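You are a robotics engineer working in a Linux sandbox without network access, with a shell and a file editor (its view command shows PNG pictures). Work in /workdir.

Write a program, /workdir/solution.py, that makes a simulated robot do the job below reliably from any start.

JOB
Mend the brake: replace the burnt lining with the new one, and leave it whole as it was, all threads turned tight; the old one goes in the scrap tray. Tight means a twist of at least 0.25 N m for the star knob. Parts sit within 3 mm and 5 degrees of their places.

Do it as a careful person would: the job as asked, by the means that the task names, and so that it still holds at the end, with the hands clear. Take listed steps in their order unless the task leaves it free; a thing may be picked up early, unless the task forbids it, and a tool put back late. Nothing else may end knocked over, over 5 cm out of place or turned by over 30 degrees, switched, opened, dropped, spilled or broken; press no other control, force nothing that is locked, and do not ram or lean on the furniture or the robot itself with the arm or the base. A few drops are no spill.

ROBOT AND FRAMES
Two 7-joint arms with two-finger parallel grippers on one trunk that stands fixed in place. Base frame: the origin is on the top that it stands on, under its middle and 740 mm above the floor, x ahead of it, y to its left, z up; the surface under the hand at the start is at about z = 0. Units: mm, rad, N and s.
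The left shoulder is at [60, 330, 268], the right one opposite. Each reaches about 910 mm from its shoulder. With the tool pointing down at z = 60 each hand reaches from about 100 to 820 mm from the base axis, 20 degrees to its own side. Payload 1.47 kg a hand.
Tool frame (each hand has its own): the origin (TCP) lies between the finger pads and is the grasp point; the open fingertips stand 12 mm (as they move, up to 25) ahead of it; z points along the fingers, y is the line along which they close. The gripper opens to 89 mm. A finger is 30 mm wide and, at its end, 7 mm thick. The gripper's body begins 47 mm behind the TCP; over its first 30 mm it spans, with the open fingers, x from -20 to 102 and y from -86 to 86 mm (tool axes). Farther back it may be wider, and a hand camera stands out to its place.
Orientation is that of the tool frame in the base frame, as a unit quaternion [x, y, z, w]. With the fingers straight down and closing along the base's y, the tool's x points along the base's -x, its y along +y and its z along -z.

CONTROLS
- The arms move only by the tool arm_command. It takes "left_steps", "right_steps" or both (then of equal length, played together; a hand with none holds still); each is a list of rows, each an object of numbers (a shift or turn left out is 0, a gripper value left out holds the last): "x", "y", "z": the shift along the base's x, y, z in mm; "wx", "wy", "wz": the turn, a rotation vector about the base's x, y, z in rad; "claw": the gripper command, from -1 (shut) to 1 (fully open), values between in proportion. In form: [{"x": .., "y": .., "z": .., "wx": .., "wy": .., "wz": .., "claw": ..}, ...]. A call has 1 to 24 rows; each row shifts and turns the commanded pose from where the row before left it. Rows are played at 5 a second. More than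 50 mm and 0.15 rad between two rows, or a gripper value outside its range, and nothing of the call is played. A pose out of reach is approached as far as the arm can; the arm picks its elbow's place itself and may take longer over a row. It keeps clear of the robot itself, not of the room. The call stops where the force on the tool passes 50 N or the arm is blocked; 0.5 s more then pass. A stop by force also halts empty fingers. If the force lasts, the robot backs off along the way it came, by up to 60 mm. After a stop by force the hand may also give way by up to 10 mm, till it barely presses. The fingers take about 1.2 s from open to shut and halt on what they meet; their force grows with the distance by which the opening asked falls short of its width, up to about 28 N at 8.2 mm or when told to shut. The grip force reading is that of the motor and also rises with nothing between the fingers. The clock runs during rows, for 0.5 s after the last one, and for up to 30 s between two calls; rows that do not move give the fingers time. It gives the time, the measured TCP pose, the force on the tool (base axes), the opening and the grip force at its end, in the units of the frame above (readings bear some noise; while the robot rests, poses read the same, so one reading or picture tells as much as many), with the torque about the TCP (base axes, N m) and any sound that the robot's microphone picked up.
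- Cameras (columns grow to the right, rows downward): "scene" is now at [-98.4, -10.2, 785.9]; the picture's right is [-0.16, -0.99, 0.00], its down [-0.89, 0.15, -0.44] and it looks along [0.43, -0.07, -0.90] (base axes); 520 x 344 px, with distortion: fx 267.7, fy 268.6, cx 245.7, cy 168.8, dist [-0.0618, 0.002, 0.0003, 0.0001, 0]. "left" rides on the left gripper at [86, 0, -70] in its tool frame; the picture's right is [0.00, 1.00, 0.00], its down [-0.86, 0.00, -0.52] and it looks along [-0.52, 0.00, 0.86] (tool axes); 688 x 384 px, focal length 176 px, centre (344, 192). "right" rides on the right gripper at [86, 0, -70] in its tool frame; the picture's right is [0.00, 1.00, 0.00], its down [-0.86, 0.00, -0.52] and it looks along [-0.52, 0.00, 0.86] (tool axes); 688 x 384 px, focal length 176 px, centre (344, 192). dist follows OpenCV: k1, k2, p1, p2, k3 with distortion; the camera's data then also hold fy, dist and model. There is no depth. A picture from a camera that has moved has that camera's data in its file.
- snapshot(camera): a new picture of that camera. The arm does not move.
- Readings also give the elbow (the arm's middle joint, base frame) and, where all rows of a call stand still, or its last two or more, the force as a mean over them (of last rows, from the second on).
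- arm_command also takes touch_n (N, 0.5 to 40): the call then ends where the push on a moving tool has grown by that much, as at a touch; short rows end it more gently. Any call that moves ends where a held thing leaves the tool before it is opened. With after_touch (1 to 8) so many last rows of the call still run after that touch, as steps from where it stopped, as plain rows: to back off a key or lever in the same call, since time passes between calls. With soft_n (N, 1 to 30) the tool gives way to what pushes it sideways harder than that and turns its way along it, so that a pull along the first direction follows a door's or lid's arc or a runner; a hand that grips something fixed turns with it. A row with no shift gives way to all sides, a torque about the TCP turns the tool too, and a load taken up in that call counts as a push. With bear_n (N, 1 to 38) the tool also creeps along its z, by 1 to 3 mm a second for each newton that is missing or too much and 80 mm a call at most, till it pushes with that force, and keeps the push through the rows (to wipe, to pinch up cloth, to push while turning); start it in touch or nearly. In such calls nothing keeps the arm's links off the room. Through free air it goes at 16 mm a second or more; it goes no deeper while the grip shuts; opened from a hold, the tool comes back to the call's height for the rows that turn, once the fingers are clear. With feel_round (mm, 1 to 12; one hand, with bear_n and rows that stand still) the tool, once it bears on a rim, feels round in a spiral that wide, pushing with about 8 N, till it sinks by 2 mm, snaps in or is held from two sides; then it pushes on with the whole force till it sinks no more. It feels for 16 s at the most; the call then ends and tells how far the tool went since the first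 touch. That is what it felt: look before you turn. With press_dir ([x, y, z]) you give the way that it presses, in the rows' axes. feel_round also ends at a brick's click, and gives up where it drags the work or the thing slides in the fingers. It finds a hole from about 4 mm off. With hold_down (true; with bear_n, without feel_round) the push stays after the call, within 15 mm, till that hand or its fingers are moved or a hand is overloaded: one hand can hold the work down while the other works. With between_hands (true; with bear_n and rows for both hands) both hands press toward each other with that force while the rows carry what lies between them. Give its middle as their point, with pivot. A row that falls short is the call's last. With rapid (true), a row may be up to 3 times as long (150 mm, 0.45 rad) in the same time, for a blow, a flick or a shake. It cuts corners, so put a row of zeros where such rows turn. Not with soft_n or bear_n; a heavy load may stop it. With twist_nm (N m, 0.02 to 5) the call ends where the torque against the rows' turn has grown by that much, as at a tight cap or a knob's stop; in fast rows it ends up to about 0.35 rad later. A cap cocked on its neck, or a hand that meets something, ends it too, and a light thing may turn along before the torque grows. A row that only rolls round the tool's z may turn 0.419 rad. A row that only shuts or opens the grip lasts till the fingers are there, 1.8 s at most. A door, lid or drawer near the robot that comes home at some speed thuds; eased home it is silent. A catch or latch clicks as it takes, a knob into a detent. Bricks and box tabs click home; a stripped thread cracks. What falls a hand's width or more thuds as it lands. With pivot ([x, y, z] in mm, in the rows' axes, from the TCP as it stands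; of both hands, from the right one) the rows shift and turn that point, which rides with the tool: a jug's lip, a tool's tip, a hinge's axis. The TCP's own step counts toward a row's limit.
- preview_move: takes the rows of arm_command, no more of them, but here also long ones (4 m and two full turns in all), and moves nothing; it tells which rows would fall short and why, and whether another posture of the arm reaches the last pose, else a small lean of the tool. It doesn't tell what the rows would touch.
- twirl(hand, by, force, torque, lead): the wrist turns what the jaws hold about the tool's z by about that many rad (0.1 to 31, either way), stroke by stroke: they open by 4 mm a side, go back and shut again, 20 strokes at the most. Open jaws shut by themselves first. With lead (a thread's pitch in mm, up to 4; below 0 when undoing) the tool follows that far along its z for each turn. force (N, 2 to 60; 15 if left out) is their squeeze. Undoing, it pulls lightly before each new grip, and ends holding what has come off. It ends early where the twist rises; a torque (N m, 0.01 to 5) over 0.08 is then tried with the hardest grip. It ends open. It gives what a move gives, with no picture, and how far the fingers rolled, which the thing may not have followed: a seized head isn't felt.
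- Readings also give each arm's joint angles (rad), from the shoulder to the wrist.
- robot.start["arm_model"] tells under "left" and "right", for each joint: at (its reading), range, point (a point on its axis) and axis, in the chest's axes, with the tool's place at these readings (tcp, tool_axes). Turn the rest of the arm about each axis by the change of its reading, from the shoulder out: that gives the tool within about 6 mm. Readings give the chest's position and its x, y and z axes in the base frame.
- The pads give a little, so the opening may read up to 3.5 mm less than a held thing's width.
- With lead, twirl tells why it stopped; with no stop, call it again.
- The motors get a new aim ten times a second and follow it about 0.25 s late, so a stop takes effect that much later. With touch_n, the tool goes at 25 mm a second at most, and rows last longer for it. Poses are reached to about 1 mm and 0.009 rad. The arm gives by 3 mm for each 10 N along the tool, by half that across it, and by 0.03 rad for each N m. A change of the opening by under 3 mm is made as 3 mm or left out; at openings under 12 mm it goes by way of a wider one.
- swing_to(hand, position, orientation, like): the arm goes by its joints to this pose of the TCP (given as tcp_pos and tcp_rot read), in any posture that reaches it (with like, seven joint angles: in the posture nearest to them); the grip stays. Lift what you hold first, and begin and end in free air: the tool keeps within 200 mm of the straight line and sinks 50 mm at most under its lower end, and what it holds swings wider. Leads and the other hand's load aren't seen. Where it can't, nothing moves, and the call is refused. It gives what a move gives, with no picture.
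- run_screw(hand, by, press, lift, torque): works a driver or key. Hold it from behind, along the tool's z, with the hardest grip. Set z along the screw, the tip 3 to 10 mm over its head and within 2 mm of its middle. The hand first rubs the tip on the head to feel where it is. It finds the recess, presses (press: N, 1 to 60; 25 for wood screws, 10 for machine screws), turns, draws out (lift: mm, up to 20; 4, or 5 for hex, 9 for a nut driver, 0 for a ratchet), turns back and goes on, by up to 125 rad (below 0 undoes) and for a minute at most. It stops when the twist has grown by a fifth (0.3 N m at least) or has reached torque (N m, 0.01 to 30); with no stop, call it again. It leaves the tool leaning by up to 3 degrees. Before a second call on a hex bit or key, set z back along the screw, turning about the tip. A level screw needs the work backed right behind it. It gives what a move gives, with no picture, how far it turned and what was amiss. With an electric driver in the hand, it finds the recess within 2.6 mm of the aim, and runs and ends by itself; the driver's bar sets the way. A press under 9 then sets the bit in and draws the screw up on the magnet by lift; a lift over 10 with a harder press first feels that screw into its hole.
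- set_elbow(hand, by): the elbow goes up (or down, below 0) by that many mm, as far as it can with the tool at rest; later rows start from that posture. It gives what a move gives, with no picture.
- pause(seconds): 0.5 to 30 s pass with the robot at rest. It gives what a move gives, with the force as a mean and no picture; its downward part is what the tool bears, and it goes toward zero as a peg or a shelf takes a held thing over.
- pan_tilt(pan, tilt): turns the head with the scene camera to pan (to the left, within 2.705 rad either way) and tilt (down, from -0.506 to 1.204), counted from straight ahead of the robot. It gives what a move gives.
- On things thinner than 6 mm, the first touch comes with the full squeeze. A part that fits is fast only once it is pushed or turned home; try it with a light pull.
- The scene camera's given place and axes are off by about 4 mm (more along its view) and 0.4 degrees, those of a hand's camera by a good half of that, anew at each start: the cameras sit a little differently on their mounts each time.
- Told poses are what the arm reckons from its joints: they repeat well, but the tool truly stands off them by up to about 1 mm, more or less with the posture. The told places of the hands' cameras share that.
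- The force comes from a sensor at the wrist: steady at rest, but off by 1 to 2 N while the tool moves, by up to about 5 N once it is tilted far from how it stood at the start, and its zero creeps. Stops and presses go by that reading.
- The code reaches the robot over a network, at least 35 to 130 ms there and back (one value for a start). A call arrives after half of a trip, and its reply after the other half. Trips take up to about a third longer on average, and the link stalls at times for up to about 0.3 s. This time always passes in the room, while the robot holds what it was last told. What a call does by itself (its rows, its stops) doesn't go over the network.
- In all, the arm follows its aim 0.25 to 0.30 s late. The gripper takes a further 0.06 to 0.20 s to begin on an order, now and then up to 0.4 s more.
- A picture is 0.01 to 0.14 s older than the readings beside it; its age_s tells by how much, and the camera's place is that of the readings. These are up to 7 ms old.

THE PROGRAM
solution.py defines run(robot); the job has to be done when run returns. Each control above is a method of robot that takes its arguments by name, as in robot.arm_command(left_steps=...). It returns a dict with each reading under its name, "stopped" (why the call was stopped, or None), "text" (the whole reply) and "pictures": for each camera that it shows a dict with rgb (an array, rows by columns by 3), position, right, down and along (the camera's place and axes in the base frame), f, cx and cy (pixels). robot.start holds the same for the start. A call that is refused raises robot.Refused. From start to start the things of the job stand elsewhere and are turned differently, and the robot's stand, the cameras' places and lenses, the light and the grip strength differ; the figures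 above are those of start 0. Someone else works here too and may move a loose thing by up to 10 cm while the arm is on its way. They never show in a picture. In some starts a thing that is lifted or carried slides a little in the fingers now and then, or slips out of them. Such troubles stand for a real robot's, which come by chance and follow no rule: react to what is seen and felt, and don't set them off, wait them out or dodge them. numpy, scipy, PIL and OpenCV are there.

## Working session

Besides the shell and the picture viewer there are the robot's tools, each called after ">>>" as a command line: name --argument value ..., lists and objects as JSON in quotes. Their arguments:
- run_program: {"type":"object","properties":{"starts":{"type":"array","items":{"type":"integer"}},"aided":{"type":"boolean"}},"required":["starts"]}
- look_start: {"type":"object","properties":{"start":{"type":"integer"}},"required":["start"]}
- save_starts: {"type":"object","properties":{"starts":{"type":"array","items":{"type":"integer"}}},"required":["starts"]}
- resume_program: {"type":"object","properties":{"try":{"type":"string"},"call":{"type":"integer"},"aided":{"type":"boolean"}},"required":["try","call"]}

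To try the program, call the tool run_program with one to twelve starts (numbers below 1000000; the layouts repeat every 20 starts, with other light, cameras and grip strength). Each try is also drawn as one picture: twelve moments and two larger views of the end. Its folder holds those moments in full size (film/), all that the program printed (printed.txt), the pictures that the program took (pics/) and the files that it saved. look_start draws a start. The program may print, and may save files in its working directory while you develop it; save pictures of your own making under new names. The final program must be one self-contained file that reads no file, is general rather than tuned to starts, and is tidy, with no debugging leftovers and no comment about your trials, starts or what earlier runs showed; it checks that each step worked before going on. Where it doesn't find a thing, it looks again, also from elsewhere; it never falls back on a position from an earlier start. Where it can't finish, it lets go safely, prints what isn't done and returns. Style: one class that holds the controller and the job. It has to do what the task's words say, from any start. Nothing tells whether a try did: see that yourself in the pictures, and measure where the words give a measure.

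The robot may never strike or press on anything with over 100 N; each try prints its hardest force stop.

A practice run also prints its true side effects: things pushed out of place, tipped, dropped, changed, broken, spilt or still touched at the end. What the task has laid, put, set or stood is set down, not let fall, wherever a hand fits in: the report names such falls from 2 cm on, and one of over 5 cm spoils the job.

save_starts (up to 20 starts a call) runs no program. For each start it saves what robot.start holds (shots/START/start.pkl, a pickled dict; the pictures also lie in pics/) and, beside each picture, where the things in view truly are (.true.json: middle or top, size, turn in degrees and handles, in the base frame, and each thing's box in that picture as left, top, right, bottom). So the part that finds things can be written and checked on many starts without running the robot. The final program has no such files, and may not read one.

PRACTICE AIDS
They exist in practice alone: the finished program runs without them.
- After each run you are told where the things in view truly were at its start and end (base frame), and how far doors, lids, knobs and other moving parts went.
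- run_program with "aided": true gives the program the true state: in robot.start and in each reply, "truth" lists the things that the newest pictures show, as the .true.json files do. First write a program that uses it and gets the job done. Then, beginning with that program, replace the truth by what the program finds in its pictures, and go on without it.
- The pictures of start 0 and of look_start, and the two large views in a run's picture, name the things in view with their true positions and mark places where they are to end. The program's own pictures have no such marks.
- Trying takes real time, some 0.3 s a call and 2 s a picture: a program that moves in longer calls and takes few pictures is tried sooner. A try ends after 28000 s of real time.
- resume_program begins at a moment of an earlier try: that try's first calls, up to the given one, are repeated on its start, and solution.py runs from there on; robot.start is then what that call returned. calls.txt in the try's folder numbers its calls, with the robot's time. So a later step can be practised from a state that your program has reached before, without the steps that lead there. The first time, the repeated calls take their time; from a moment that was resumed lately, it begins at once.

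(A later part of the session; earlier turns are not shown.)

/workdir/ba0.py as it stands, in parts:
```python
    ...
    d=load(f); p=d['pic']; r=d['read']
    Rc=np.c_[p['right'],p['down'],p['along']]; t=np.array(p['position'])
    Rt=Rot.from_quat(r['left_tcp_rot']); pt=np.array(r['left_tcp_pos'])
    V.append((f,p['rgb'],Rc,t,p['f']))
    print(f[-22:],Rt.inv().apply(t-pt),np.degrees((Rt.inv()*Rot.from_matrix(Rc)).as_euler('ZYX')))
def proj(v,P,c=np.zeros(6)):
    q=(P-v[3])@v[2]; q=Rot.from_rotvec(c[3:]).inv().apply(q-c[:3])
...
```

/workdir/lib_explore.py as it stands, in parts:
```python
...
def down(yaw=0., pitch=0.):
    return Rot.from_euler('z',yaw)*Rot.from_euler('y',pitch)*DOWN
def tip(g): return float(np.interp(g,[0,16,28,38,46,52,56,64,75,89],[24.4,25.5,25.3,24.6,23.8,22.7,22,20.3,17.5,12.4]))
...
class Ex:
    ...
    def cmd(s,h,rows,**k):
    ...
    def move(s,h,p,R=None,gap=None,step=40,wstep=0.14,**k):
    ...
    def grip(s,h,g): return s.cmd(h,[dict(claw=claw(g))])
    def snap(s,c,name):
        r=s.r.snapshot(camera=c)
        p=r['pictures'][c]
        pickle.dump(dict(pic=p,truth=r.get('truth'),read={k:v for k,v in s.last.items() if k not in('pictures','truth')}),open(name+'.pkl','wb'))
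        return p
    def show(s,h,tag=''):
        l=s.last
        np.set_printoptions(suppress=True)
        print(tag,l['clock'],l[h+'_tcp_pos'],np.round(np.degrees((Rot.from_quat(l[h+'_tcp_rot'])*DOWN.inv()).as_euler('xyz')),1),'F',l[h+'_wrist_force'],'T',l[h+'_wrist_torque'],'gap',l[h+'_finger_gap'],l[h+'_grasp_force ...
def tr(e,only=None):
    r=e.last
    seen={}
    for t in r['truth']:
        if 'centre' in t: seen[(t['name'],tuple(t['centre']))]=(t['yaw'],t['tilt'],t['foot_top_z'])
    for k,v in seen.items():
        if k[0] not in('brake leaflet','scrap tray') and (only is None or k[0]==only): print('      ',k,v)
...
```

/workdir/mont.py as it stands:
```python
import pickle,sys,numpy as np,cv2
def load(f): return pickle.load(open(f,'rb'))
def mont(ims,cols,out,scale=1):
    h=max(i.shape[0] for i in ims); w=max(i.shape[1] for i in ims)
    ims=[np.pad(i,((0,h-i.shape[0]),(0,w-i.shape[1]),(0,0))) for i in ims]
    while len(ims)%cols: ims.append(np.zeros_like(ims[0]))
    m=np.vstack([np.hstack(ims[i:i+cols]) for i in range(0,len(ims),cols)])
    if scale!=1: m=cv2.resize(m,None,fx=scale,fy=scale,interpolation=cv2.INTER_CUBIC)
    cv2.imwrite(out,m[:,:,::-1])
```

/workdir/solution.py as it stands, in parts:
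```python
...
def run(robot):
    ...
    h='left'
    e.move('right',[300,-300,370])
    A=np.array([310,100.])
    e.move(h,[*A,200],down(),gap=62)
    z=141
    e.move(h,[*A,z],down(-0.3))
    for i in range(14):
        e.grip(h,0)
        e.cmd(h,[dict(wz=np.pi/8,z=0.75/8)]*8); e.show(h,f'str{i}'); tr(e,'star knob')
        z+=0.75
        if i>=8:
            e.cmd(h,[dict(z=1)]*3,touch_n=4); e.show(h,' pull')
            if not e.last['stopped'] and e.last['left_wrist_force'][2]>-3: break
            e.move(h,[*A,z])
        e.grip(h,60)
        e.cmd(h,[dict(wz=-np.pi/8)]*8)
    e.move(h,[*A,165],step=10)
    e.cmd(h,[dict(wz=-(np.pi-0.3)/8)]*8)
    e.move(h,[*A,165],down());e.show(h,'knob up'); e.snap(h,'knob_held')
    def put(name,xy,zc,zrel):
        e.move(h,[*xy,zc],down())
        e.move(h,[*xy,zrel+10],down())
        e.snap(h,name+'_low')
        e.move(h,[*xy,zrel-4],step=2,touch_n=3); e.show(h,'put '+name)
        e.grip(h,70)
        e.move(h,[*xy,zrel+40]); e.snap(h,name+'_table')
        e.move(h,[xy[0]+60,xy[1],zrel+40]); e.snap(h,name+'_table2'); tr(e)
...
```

View /workdir/tmp/a.png

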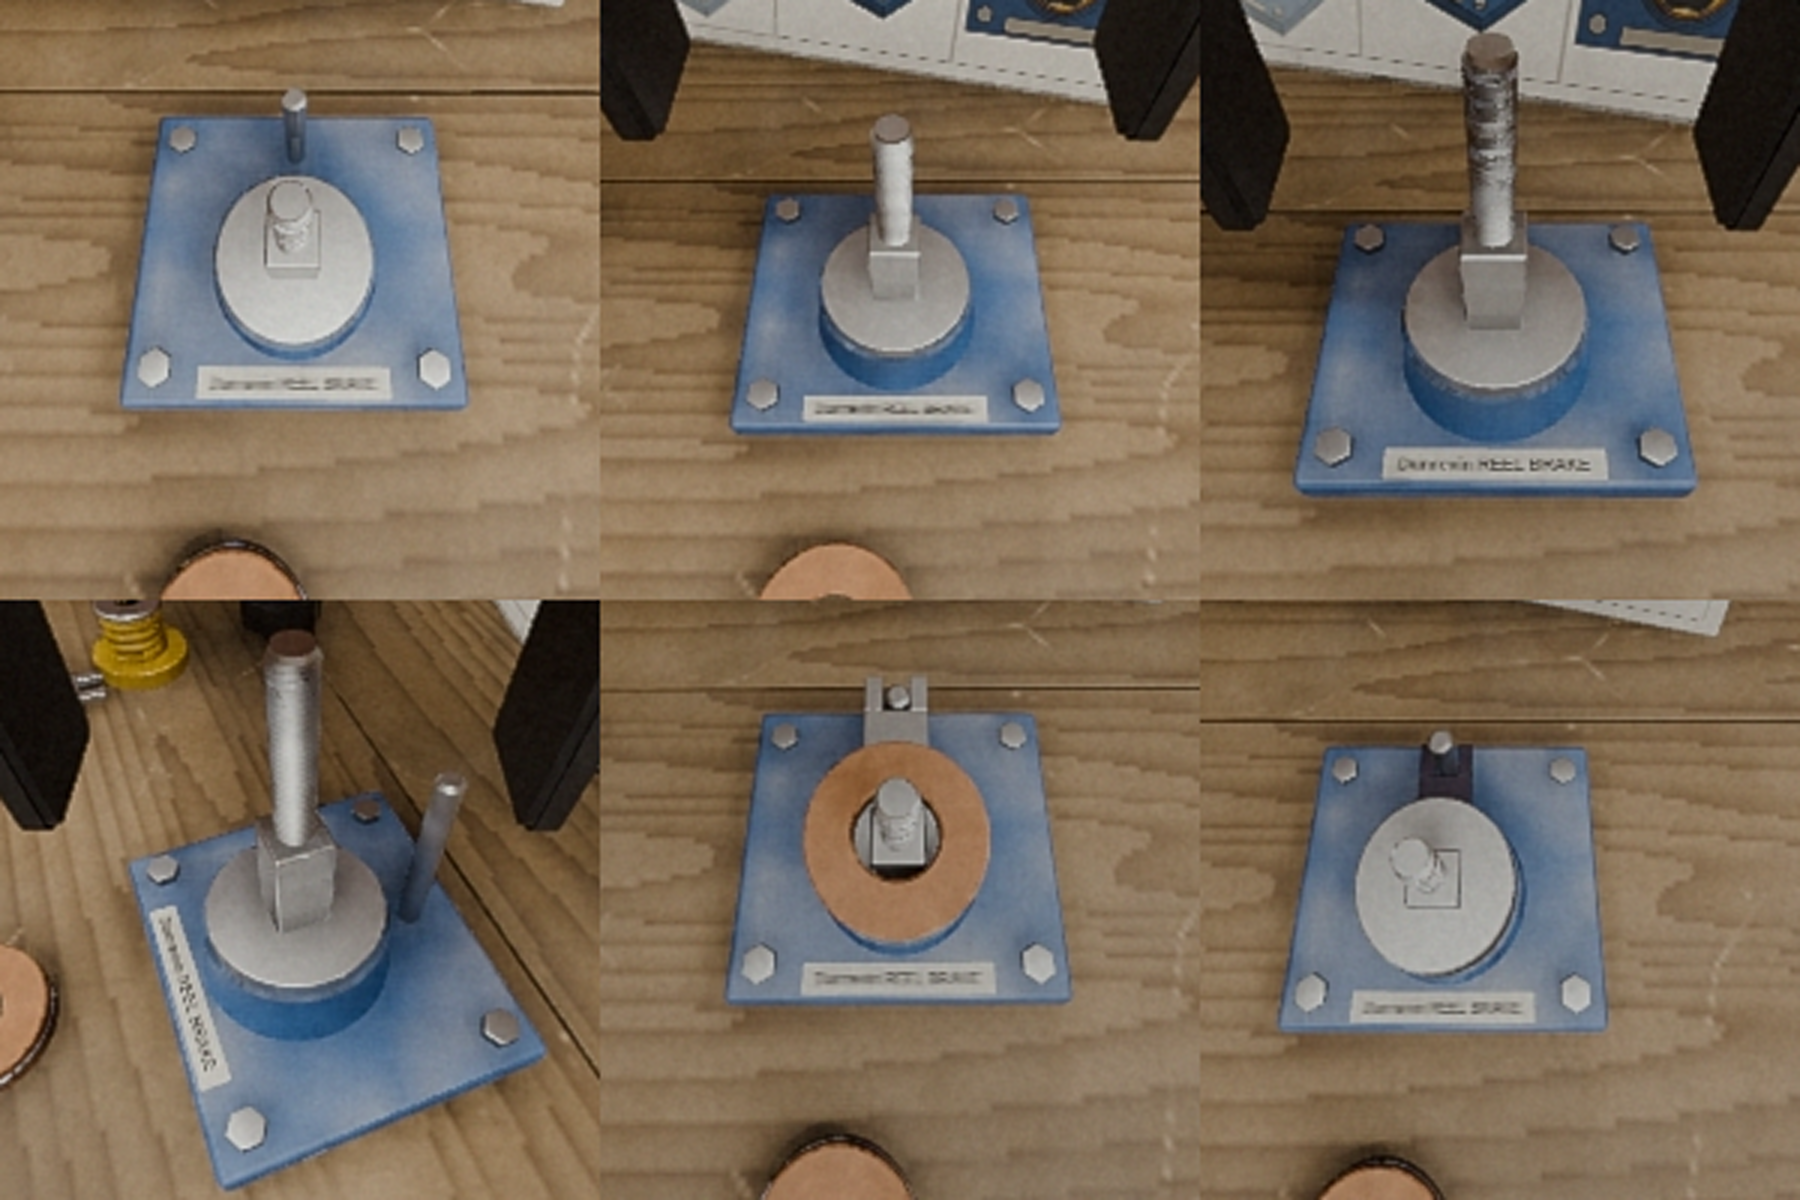

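```bash
cd /workdir; python3 - <<'EOF'
s=open('ba0.py').read()
s=s.replace("    Rt=Rot.from_quat(r['left_tcp_rot']); pt=np.array(r['left_tcp_pos'])\n","").replace("    print(f[-22:],Rt.inv().apply(t-pt),np.degrees((Rt.inv()*Rot.from_matrix(Rc)).as_euler('ZYX')))\n","")
open('ba0.py','w').write(s)
EOF
python3 ba0.py; python3 -c "
from mont import *
print(load('runs/002_start0/br0.pkl')['read'])"
```

```text
{'stopped': None, 'text': 'taken', 'taken': ''}
```

View /workdir/tmp/a.png

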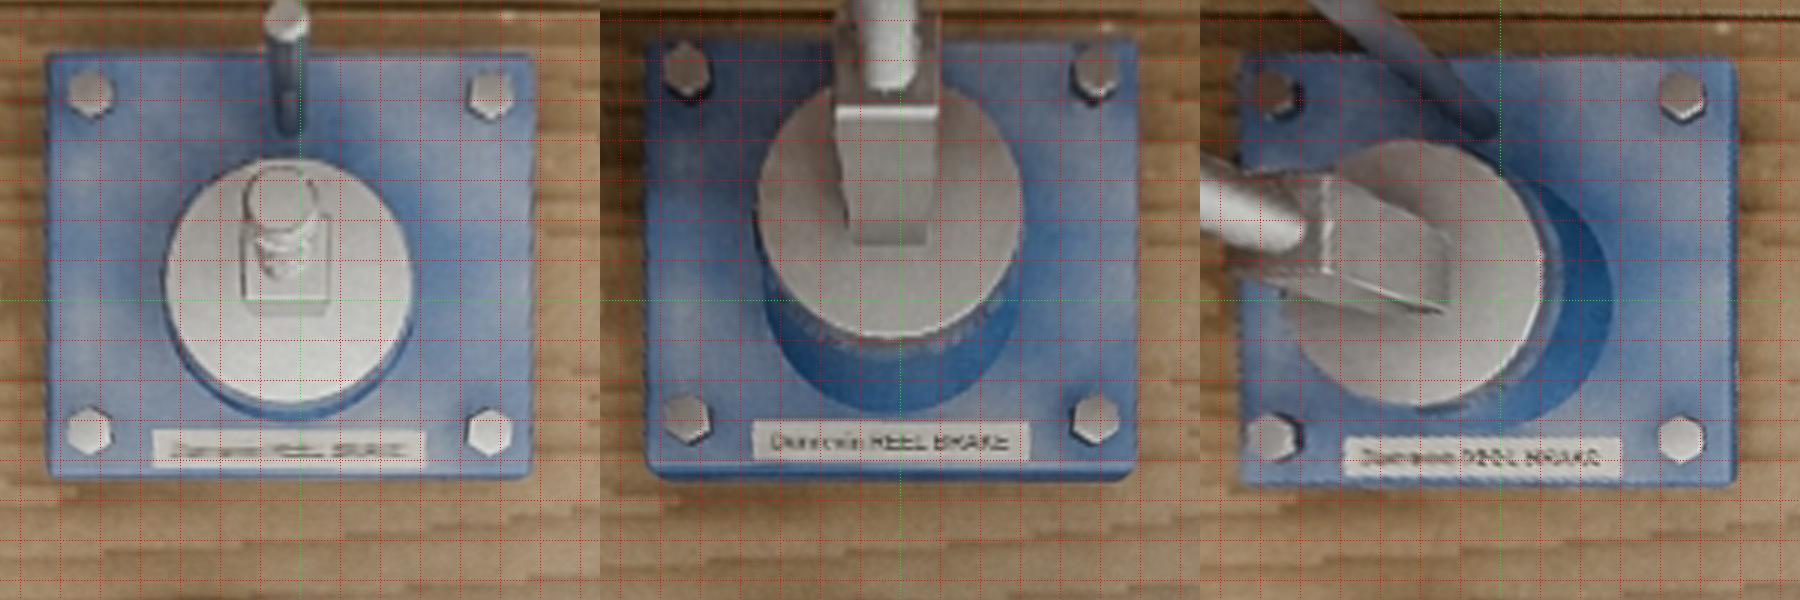

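```bash
mkdir -p /workdir/src; cd /workdir; cat > src/a_geom.py <<'EOF'
import cv2
import numpy as np
from scipy import ndimage
from scipy.spatial.transform import Rotation

UP = np.array([0.0, 0.0, 1.0])


# ---------------------------------------------------------------- poses (4 x 4, mm and rad)

def rigid(shift=(0, 0, 0), turn=(0, 0, 0)):
    pose = np.eye(4)
    pose[:3, :3] = cv2.Rodrigues(np.array(turn, float))[0]
    pose[:3, 3] = shift
    return pose


def upright(x, y, z=0.0, yaw=0.0):
    return rigid((x, y, z), (0, 0, yaw))


def pointing_down(x, y, z, yaw=0.0):
    """Tool pose with the fingers down; at yaw 0 the hand camera is on the robot's side."""
    return upright(x, y, z, yaw) @ rigid(turn=(0, np.pi, 0))


def shifted(pose, shift):
    return rigid(shift) @ pose


def inverse(pose):
    return np.linalg.inv(pose)


def apply(pose, points):
    return np.asarray(points, float) @ pose[:3, :3].T + pose[:3, 3]


def turn_of(pose):
    return Rotation.from_matrix(pose[:3, :3]).as_rotvec()


def difference(target, pose):
    """Shift and turn, in base axes, that take pose to target."""
    return target[:3, 3] - pose[:3, 3], turn_of(target @ inverse(pose))


def wrap(angle, period=2 * np.pi):
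    return (angle + period / 2) % period - period / 2


def yaw_of(pose):
    """Heading of a part's x axis."""
    return np.arctan2(pose[1, 0], pose[0, 0])


def tool_yaw(pose):
    return np.arctan2(-pose[0, 1], pose[1, 1])


def tilt_of(pose):
    return np.arccos(np.clip(pose[2, 2], -1, 1))


def unit(vectors):
    return vectors / np.maximum(np.linalg.norm(vectors, axis=-1, keepdims=True), 1e-9)


def norm(vector):
    return float(np.linalg.norm(vector))


# ---------------------------------------------------------------- shapes

def circle(radius, x=0.0, y=0.0, lobes=0, depth=0.0, count=None):
    angle = np.linspace(0, 2 * np.pi, count or int(np.clip(4 * radius, 24, 100)), endpoint=False)
    reach = radius - depth * (1 - np.cos(lobes * angle)) / 2
    return np.c_[x + reach * np.cos(angle), y + reach * np.sin(angle)]


def box(x0, x1, y0, y1):
    return np.array([[x0, y0], [x1, y0], [x1, y1], [x0, y1]], float)


class Solid:
    """A prism along z with rounded edges; outline and hole are star-shaped polygons."""

    def __init__(self, outline, z0, z1, hole=None, bevel=0.4, weight=1.0, colour=None):
        self.z0, self.z1, self.weight, self.colour = z0, z1, weight, colour
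        self.outline, self.hole = outline, hole
        self.middle = outline.mean(0)
        self.radius = np.linalg.norm(outline - self.middle, axis=1).max()
        self.outer = self._polar(outline)
        self.inner = None if hole is None else self._polar(hole)
        rims = self._rims(outline, bevel)
        if hole is not None:
            rims += self._rims(hole[::-1], bevel)
        self.edges = np.concatenate(rims)

    def _polar(self, polygon):
        share = np.linspace(0, 1, 1 + 160 // len(polygon), endpoint=False)[None, :, None]
        points = polygon[:, None] * (1 - share) + np.roll(polygon, -1, 0)[:, None] * share
        points = points.reshape(-1, 2) - self.middle
        return np.interp(np.linspace(-np.pi, np.pi, 361), np.arctan2(points[:, 1], points[:, 0]),
                         np.linalg.norm(points, axis=1), period=2 * np.pi)

    def _rims(self, polygon, bevel):
        """Edge samples as rows: centre of the rounding, the two faces' normals, bevel, weight."""
        sides = np.roll(polygon, -1, 0) - polygon
        lengths = np.linalg.norm(sides, axis=1)
        normals = np.c_[sides[:, 1], -sides[:, 0], np.zeros(len(sides))] / lengths[:, None]
        counts = np.maximum(1, (lengths / 1.9).astype(int))
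        side = np.repeat(np.arange(len(sides)), counts)
        share = np.concatenate([(np.arange(n) + 0.5) / n for n in counts])
        points = polygon[side] + sides[side] * share[:, None]

        def rows(places, first, second):
            first, second = np.broadcast_arrays(first, second, places)[:2]
            return np.c_[places - bevel * (first + second), first, second,
                         np.tile([bevel, self.weight], (len(places), 1))]

        rims = [rows(np.c_[points, np.full(len(points), z)], normals[side], face)
                for z, face in ((self.z1, UP), (self.z0, -UP))]
        if len(polygon) == 4:
            heights = np.arange(self.z0 + 1, self.z1 - 0.9, 2.0)
            rims += [rows(np.c_[np.tile(corner, (len(heights), 1)), heights], normals[i - 1], normals[i])
                     for i, corner in enumerate(polygon)]
        return rims

    def flanks(self, eye):
        """Edge samples along the two outlines of a round solid, as seen from eye."""
        heights = np.arange(self.z0 + 1.5, self.z1 - 1.4, 2.0)
        sight = eye[:2] - self.middle
        if len(self.outline) == 4 or np.ptp(self.outer) > 0.3 or not len(heights) or norm(sight) < 1.2 * self.radius:
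            return np.zeros((0, 11))
        front = np.r_[unit(sight), 0]
        centres = np.c_[np.tile(self.middle, (len(heights), 1)), heights]
        return np.concatenate([
            np.c_[centres, np.tile(np.r_[unit(across + 3 * front), unit(across - 3 * front), self.radius, self.weight],
                                   (len(heights), 1))]
            for across in (np.cross(UP, front), np.cross(front, UP))])

    def holds(self, points, skin=0.0):
        """Whether points lie within the outline, and not in the hole, by more than skin."""
        flat = points[..., :2] - self.middle
        sector = np.rint(np.degrees(np.arctan2(flat[..., 1], flat[..., 0])) + 180).astype(int)
        reach = np.hypot(flat[..., 0], flat[..., 1])
        inside = reach < self.outer[sector] - skin
        return inside if self.inner is None else inside & (reach > self.inner[sector] + skin)

    def hides(self, points, eye, skin=0.5):
        """Whether the solid lies between each point and the eye."""
        rays = eye - points
        rise = np.where(np.abs(rays[:, 2]) < 1e-6, 1e-6, rays[:, 2])
        slab = np.sort([(self.z0 + skin - points[:, 2]) / rise, (self.z1 - skin - points[:, 2]) / rise], axis=0)
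        flat, run = points[:, :2] - self.middle, np.maximum((rays[:, :2] ** 2).sum(1), 1e-9)
        nearest = -(flat * rays[:, :2]).sum(1) / run
        half = np.sqrt(np.maximum(nearest ** 2 - ((flat ** 2).sum(1) - self.radius ** 2) / run, 0))
        first = np.maximum(np.maximum(slab[0], nearest - half), 0)
        last = np.minimum(np.minimum(slab[1], nearest + half), 1)
        hidden = last > first
        if hidden.any():
            along = np.linspace(first[hidden], last[hidden], 14)[..., None]
            hidden[hidden] = self.holds(points[hidden] + along * rays[hidden], skin).any(0)
        return hidden


def hidden_by(bodies, points, eye):
    """Which points are hidden from eye by bodies, given as (solids, pose)."""
    hidden = np.zeros(len(points), bool)
    for solids, pose in bodies:
        back = inverse(pose)
        own_points, own_eye = apply(back, points), apply(back, eye)
        for solid in solids:
            hidden |= solid.hides(own_points, own_eye)
    return hidden


def visible_edges(solids, pose, eye, others=()):
    """Points, tangents and weights of the edges that eye sees, in the body's own frame."""
    own_eye = apply(inverse(pose), eye)
    shown = [solid for solid in solids if solid.weight]
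    rows = np.concatenate([solid.edges for solid in shown] + [solid.flanks(own_eye) for solid in shown])
    centre, first, second, bevel, weight = rows[:, :3], rows[:, 3:6], rows[:, 6:9], rows[:, 9:10], rows[:, 10]
    sight = unit(own_eye - centre)
    facing = np.stack([(first * sight).sum(1), (second * sight).sum(1)])
    outline = facing.min(0) < 0.15
    tangent, between = unit(np.cross(first, second)), unit(first + second)
    grazing = unit(np.cross(tangent, sight))
    grazing *= np.sign((grazing * between).sum(1))[:, None]
    points = centre + bevel * np.where(outline[:, None], grazing, between)
    keep = facing.max(0) > 0.05
    points, tangent, weight = points[keep], tangent[keep], np.where(outline, weight, 0.3 * weight)[keep]
    seen = ~hidden_by([(solids, pose), *others], apply(pose, points), eye)
    return points[seen], tangent[seen], weight[seen]
EOF
cat > src/b_picture.py <<'EOF'


# ---------------------------------------------------------------- pictures

class Picture:
    """One camera picture, with the camera's pose and whatever of the robot blocks its view."""

    def __init__(self, data, mount=np.eye(4), blockers=()):
        self.rgb = np.asarray(data["rgb"], np.float32)
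        self.told = np.eye(4)
        axes = np.c_[data["right"], data["down"], data["along"]]
        self.told[:3, :3], self.told[:3, 3] = Rotation.from_matrix(axes).as_matrix(), data["position"]
        self.pose = self.told @ mount
        self.focal = np.array([data["f"], data.get("fy", data["f"])])
        self.centre = np.array([data["cx"], data["cy"]]) - 0.5
        self.dist = np.array(data.get("dist", np.zeros(5)), float)
        self.blockers = list(blockers)
        self.smooth = cv2.GaussianBlur(self.rgb, (0, 0), 0.6)
        self.contrast = np.median(self.rgb) / 14

    @property
    def eye(self):
        return self.pose[:3, 3]

    def project(self, points, pose=None):
        pose = self.pose if pose is None else pose
        own = (np.asarray(points, float) - pose[:3, 3]) @ pose[:3, :3]
        flat = own[..., :2] / np.maximum(own[..., 2:], 1e-3)
        if self.dist.any():
            k1, k2, p1, p2, k3 = self.dist
            x, y = flat[..., 0], flat[..., 1]
            square = np.minimum(x * x + y * y, 3.0)
            radial = 1 + square * (k1 + square * (k2 + square * k3))
            flat = np.stack([x * radial + 2 * p1 * x * y + p2 * (square + 2 * x * x),
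                             y * radial + p1 * (square + 2 * y * y) + 2 * p2 * x * y], -1)
        return flat * self.focal + self.centre

    def within(self, pixels, margin=2):
        return ((pixels > margin) & (pixels < np.array(self.rgb.shape[1::-1]) - 1 - margin)).all(-1)

    def colours(self, pixels):
        pixels = np.clip(pixels, -10, 2000).astype(np.float32)
        return cv2.remap(self.smooth, pixels[..., 0], pixels[..., 1], cv2.INTER_LINEAR,
                         borderMode=cv2.BORDER_REPLICATE)

    def outline(self, solids, pose, others=()):
        """Visible edge points of a body with their pixels, their normals in the picture and their weights."""
        points, tangents, weights = visible_edges(solids, pose, self.eye, [*self.blockers, *others])
        pixels = self.project(apply(pose, points))
        run = self.project(apply(pose, points + tangents)) - pixels
        keep = self.within(pixels, 4)
        weights = weights * np.minimum(1, 1.5 * np.linalg.norm(run, axis=1))
        return points[keep], pixels[keep], unit(run[:, ::-1] * [1, -1])[keep], weights[keep]

    def edge_profiles(self, pixels, normals, reach):
        """Edge strength along each normal, in quarter pixels from -reach to reach."""
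        offsets = np.arange(-reach - 0.5, reach + 0.51, 0.25)
        line = pixels[:, None] + offsets[None, :, None] * normals[:, None]
        side = (normals[:, ::-1] * [1, -1])[:, None]
        colours = sum(self.colours(line + k * side) for k in (-0.8, 0, 0.8)) / 3
        return offsets[2:-2], np.linalg.norm(colours[:, 4:] - colours[:, :-4], axis=2) / self.contrast

    def find_edges(self, pixels, normals, spread):
        """Offset along each normal to the likeliest edge, and how clear that edge is (0 to 1)."""
        offsets, strength = self.edge_profiles(pixels, normals, np.ceil(2 * spread + 0.5))
        strength = ndimage.gaussian_filter1d(strength, 1.0, axis=1)
        before, middle, after = strength[:, :-2], strength[:, 1:-1], strength[:, 2:]
        merit = np.sqrt(middle) * np.exp(-0.5 * (offsets[1:-1] / spread) ** 2) * ((middle >= before) & (middle > after))
        pick = np.arange(len(pixels)), merit.argmax(1)
        bend = np.minimum(before[pick] - 2 * middle[pick] + after[pick], -1e-6)
        fine = np.clip(0.5 * (before[pick] - after[pick]) / bend, -0.5, 0.5)
        clear = np.where(merit[pick] > 0, middle[pick] ** 2 / (middle[pick] ** 2 + 2.5 ** 2), 0)
        return offsets[1:-1][pick[1]] + 0.25 * fine, clear


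def fit_edges(sights, layout, slack, spreads=(3, 2, 1.5, 1, 0.8, 0.8)):
    """Least-squares fit of edge models to pictures.

    sights: (picture, solids, others) for each body in each picture. layout(values) gives each
    sight's camera pose and body pose; slack is how far each value is expected to lie from zero.
    Returns the values and the share of the edges that were found in their place.
    """
    slack = np.asarray(slack, float)
    values, share = np.zeros(len(slack)), 0.0
    for spread in spreads:
        matches = []
        for (picture, solids, others), (camera, pose) in zip(sights, layout(values)):
            picture.pose = camera
            points, pixels, normals, weights = picture.outline(solids, pose, others)
            offsets, clear = picture.find_edges(pixels, normals, spread) if len(points) else (weights, weights)
            matches.append((picture, points, pixels + offsets[:, None] * normals, normals, weights, clear))
        weights, clear = (np.concatenate([match[i] for match in matches]) for i in (4, 5))
        if len(weights) < 20:
            return values, 0.0

        def misses(trial):
            return np.concatenate([((picture.project(apply(pose, points), camera) - found) * normals).sum(1)
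                                   for (picture, points, found, normals, _, _), (camera, pose)
                                   in zip(matches, layout(trial))])

        miss = misses(values)
        slopes = np.stack([(misses(values + 1e-3 * step) - miss) / 1e-3 for step in np.diag(slack)], 1)
        change = np.zeros(len(slack))
        for _ in range(6):
            rest = miss + slopes @ change
            trust = weights * clear / (1 + (rest / (0.45 * spread)) ** 2) ** 2
            change = -np.linalg.solve(slopes.T @ (trust[:, None] * slopes) + np.eye(len(slack)),
                                      slopes.T @ (trust * miss) + values / slack)
        values = values + change * slack
        share = (weights * (clear > 0.2) * (np.abs(miss + slopes @ change) < 0.7)).sum() / weights.sum()
    return values, share
EOF
cat > vislib.py <<'EOF'
import glob,pickle
_src=''.join(open(f).read() for f in sorted(glob.glob('/workdir/src/[a-e]_*.py')))
exec(_src)
from mont import mont,load
np.set_printoptions(suppress=True,precision=2,linewidth=160)
def overlay(pic,bodies,scale=5,pad=12,crop=None,others=()):
    px=[pic.outline(s,T,[b for b in bodies if b[0] is not s or b[1] is not T]+list(others)) for s,T in bodies]
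    allp=np.concatenate([p[1] for p in px])
    if crop is None:
        if not len(allp): return np.zeros((10,10,3),np.uint8)
        a=np.maximum(allp.min(0)-pad,0).astype(int); b=(allp.max(0)+pad).astype(int)
    else: a,b=np.array(crop[0]),np.array(crop[1])
    im=np.clip(pic.rgb[a[1]:b[1],a[0]:b[0]]*min(2.0,110/np.median(pic.rgb)),0,255).astype(np.uint8)
    im=cv2.resize(im,None,fx=scale,fy=scale,interpolation=cv2.INTER_CUBIC)
    for p in px:
        for q,w in zip(p[1],p[3]):
            c=((q-a+0.5)*scale-0.5)
            cv2.circle(im,tuple(np.rint(c*16).astype(int)),12,(0,255,0) if w>0.35 else (255,0,255),-1,cv2.LINE_AA,4)
    return im[::-1,::-1]
EOF
cat > geo1.py <<'EOF'
from vislib import *
def base_model(g):
    S=[Solid(box(g['x0'],g['x1'],-g['hy'],g['hy']),0,g['h'],bevel=g['bev'])]
    for x in (g['bx0'],g['bx1']):
        for y in(-g['by'],g['by']): S.append(Solid(circle(g['br'],x,y,count=6),g['h'],g['bz'],bevel=0.3))
    S.append(Solid(circle(g['pr'],count=90),g['h'],g['pz']))
    S.append(Solid(circle(g['fr'],count=90),g['pz'],40))
    S.append(Solid(box(-g['sq'],g['sq'],-g['sq'],g['sq']),40,g['sz']))
    S.append(Solid(circle(g['sr'],count=24),g['sz'],g['top'],bevel=1.0))
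    S.append(Solid(circle(g['ir'],g['ix'],count=24),g['h'],g['iz'],bevel=0.8))
    return S
G=dict(x0=-44,x1=60,hy=60,h=12,bev=1.0,bx0=-34,bx1=50,by=50,br=5.8,bz=15,pr=29,pz=36,fr=26,sq=7.5,sz=70,sr=5,top=116,ir=3,ix=43,iz=77)
if __name__=='__main__':
    d='runs/007_start0/'
    pics=[Picture(load(d+n+'.pkl')['pic']) for n in ['bare_above','bare0','bare1','bare2']]
    M=base_model(G); B=upright(310,100)
    lay=lambda v:[(p.told@rigid(v[:3],v[3:6]),upright(310+v[6],100+v[7],v[8],v[9])) for p in pics]
    v,sh=fit_edges([(p,M,()) for p in pics],lay,[3,3,3,.005,.005,.005,1,1,1,.005],(4,3,3,2,1.5,1,1))
    print(v[:3],np.degrees(v[3:6]),v[6:],sh)
    mont([overlay(p,[(M,lay(v)[0][1])],5) for p in pics],2,'tmp/a.png')
EOF
time python3 geo1.py
```

```text
[-1.22 -0.79  1.33] [ 0.21  0.1  -0.03] [-0.16  1.08  0.17 -0.  ] 0.5842074282539395
real	0m1.100s
user	0m0.949s
sys	0m0.147s
```

View /workdir/tmp/a.png

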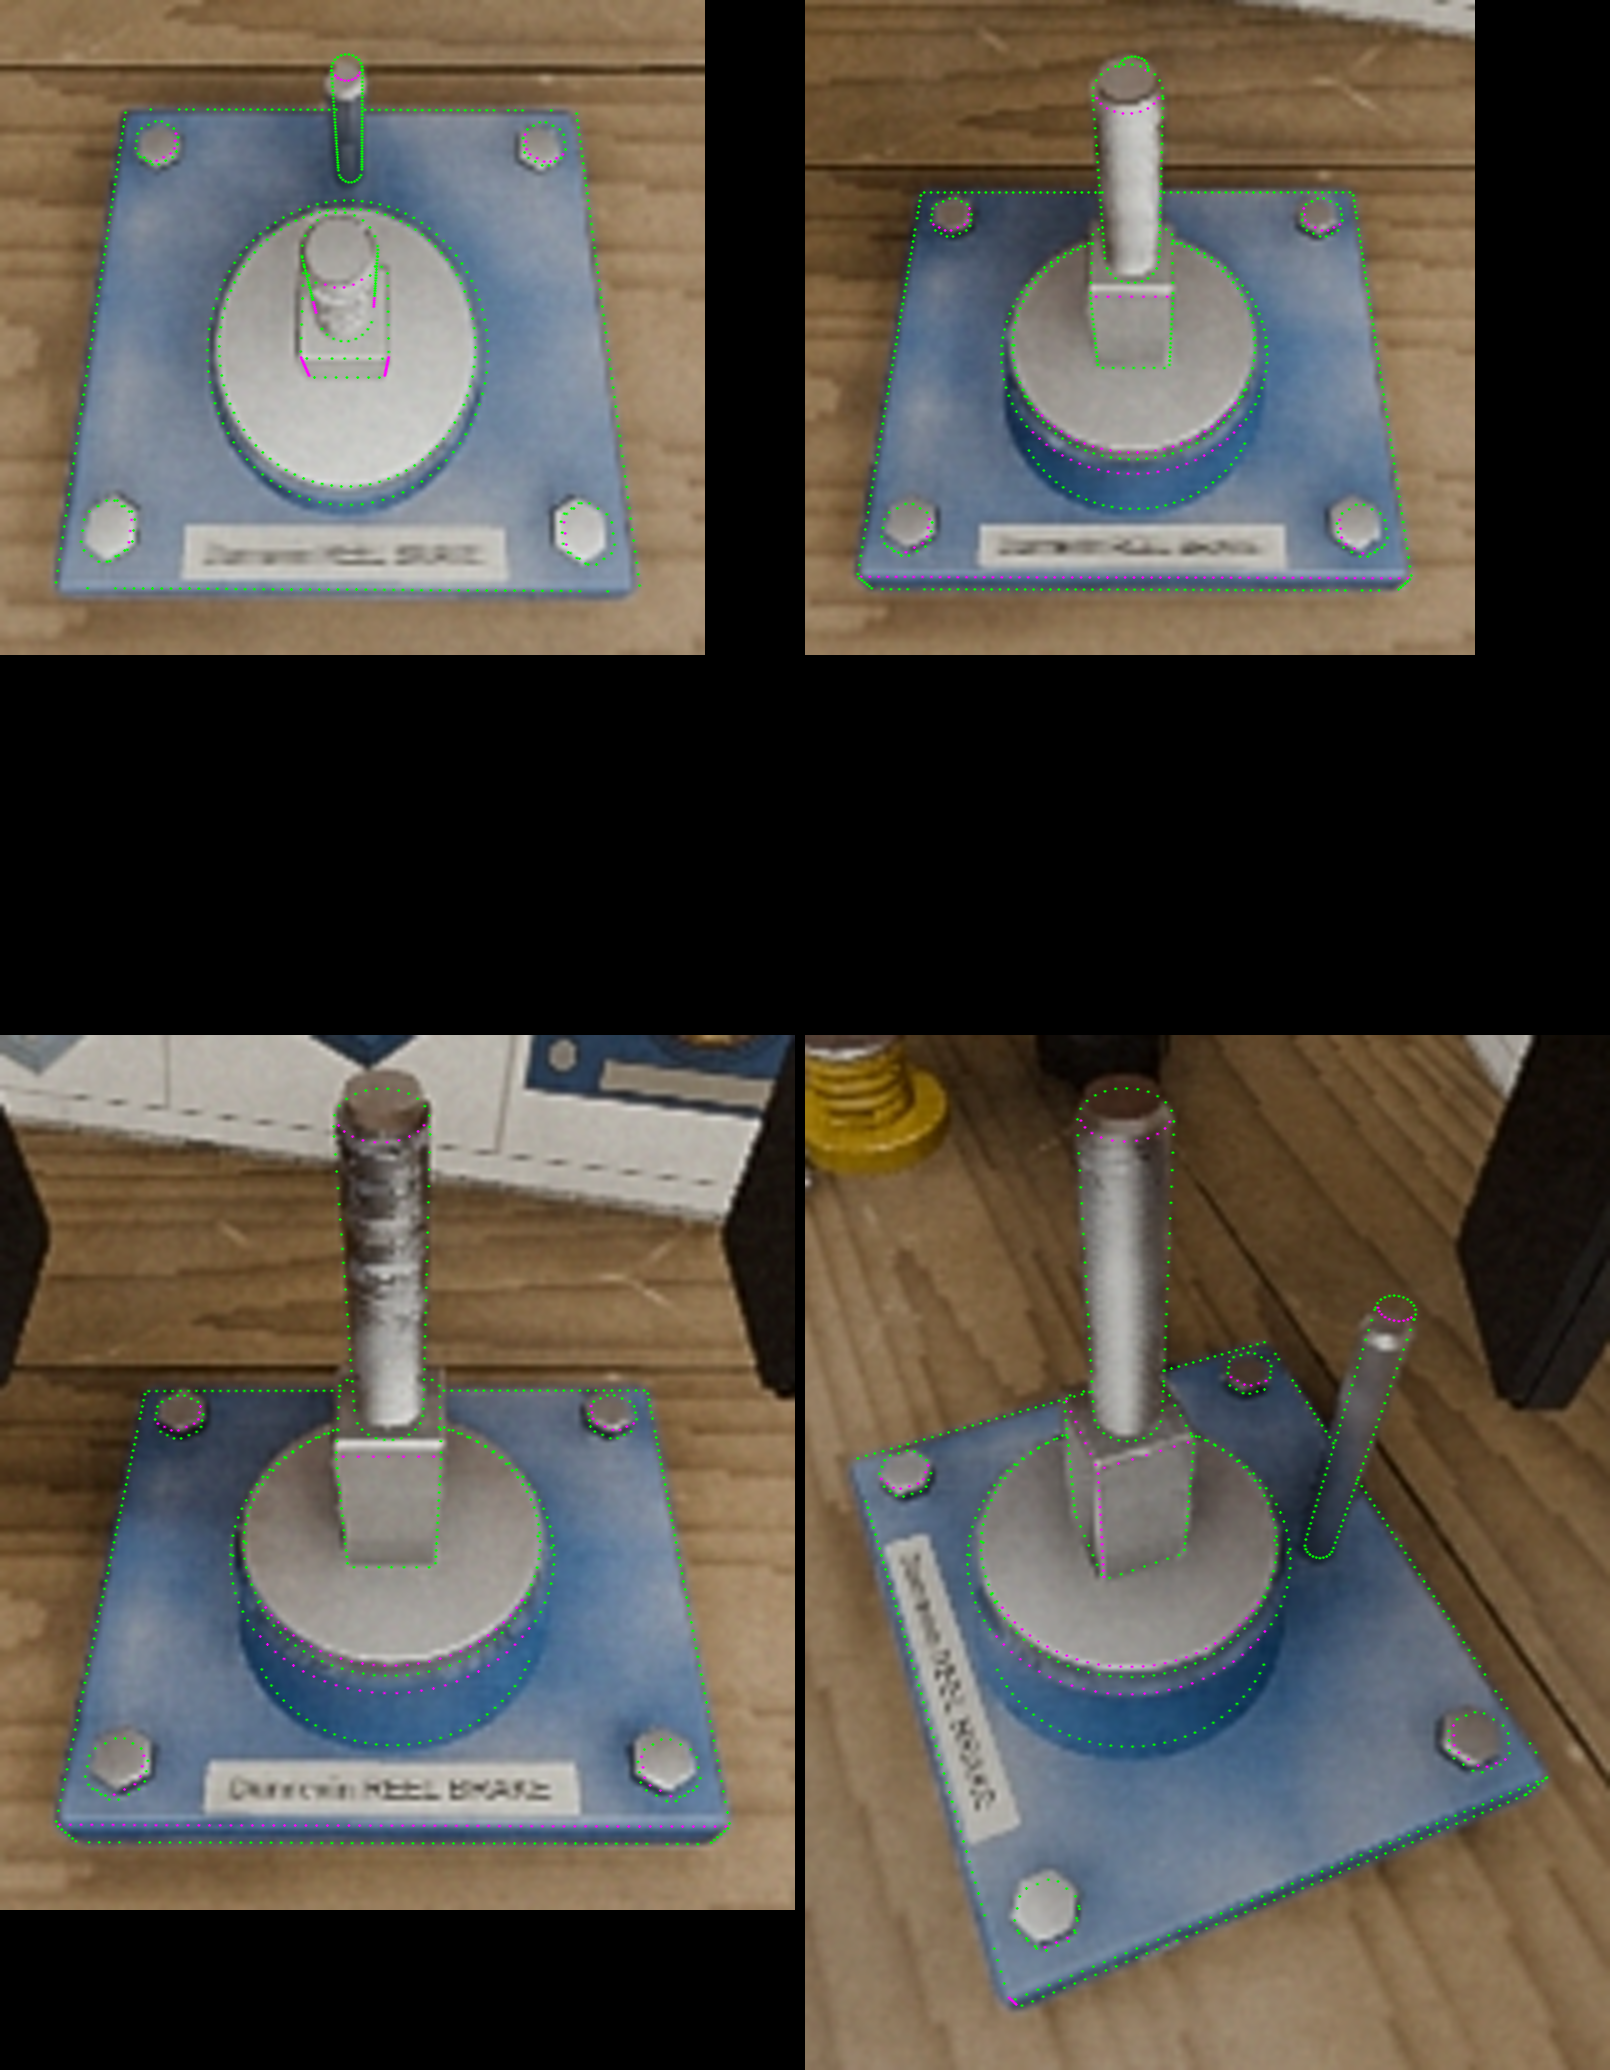

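```bash
cd /workdir; cat lib_explore.py > solution.py; cat >> solution.py <<'EOF'

def things(e):
    return [t for t in e.last['truth'] if 'centre' in t]
def run(robot):
    e=Ex(robot)
    h='left'
    T={t['name'] if not(t['name']=='lining' and t['centre'][2]<20) else 'new':t for t in things(e)}
    A=np.array(T['star knob']['centre'][:2])
    tray=np.array([t for t in robot.start['truth'] if t['name']=='scrap'][0]['top'][:2])
    def ring(t):
        a=np.radians(t['yaw']+90); return np.array(t['centre'][:2])-11.5*np.array([np.cos(a),np.sin(a)]),a
    N,_=ring(T['new'])
    spots=[]
    C=[np.array([x,y]) for x in range(250,400,10) for y in range(-300,450,10)]
    C.sort(key=lambda c:np.linalg.norm(c-A))
    for c in C:
        if np.linalg.norm(c-A)>150 and np.linalg.norm(c-[60,330])>250 and np.linalg.norm(c-N)>100 and np.linalg.norm(c-tray)>150 and all(np.linalg.norm(c-s)>95 for s in spots): spots.append(c)
    print(A,spots[:4])
    def check(tag):
        d=e.pose(h)[0]-e.aim[h][0]
        if np.linalg.norm(d)>3 or e.last['stopped']:
            print('OFF',tag,d,e.last['text'][:300]); raise SystemExit
    def go(p,R=None,**k):
        e.move(h,p,R,**k); check(p)
    try:
        e.move('right',[300,-400,370])
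        go([*A,220],down())
        for i,(yaw,dx,z) in enumerate([(-0.8,0,165),(0,60,165),(0.7,0,150),(2.0,20,160),(2.9,0,160)]):
            go([A[0]+dx*np.cos(yaw),A[1]+dx*np.sin(yaw),z+10],down(yaw)); go([*e.aim[h][0][:2],z]); e.snap(h,f'full_{i}')
        go([*A,180],down(1.3)); go([*A,180],down(-0.3),gap=62)
        z=139
        go([*A,z],down(-0.3))
        for i in range(14):
            e.grip(h,0)
            if i==0: e.snap(h,'knob_grip')
            e.cmd(h,[dict(wz=np.pi/8,z=0.75/8)]*8)
            z+=0.75
            if i>=9:
                e.cmd(h,[dict(z=1)]*4,touch_n=5); e.show(h,f' pull{i}')
                if not e.last['stopped'] and e.last['left_wrist_force'][2]>-3: break
                e.move(h,[*A,z])
            e.grip(h,58)
            e.cmd(h,[dict(wz=-np.pi/8)]*8)
        e.move(h,[*A,165],step=10)
        e.cmd(h,[dict(wz=-(np.pi-0.3)/8)]*8)
        go([*A,165],down());e.show(h,'knob up'); e.snap(h,'knob_held'); tr(e,'star knob')
        def put(name,xy,zrel):
            go([*xy,165],down())
            go([*xy,zrel+8],down())
            e.move(h,[*xy,zrel-4],step=2,touch_n=3); e.show(h,'put '+name)
            e.grip(h,80)
            go([*xy,zrel+15]); e.snap(h,name+'_table0')
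            go([*xy,75]); go([xy[0]+45,xy[1],75]); e.snap(h,name+'_table1')
            go([*xy,110]); go([*xy,110],down(0.8)); e.snap(h,name+'_table2')
            go([*xy,180]); go([*A,180],down(),gap=66)
        put('knob',spots[0],33)
        plan=[('spring',76.5,48,spots[1],26),('lining',65,52,spots[2],24),('disc',52.5,50,spots[3],25),('burnt',41,52,tray,28)]
        for name,zt,w,xy,zrel in plan:
            go([*A,zt+tip(w)],down())
            e.grip(h,0); e.show(h,'grip '+name); e.snap(h,name+'_grip')
            e.move(h,[*A,165],step=5,touch_n=8); e.show(h,'lift'); e.snap(h,name+'_held')
            put(name,xy,zrel)
        e.grip(h,89)
        for i,(yaw,dx,z) in enumerate([(-0.8,0,110),(0,60,150),(0.7,0,100),(2.0,0,120),(2.9,0,130)]):
            go([*A,160]);go([*A,160],down(yaw))
            go([A[0]+dx*np.cos(yaw),A[1]+dx*np.sin(yaw),z]); e.snap(h,f'bare_{i}')
        go([*A,180],down(1.4));go([*A,180],down())
        tr(e)
    except SystemExit:
        tr(e)
EOF
```

```text
(no output)
```

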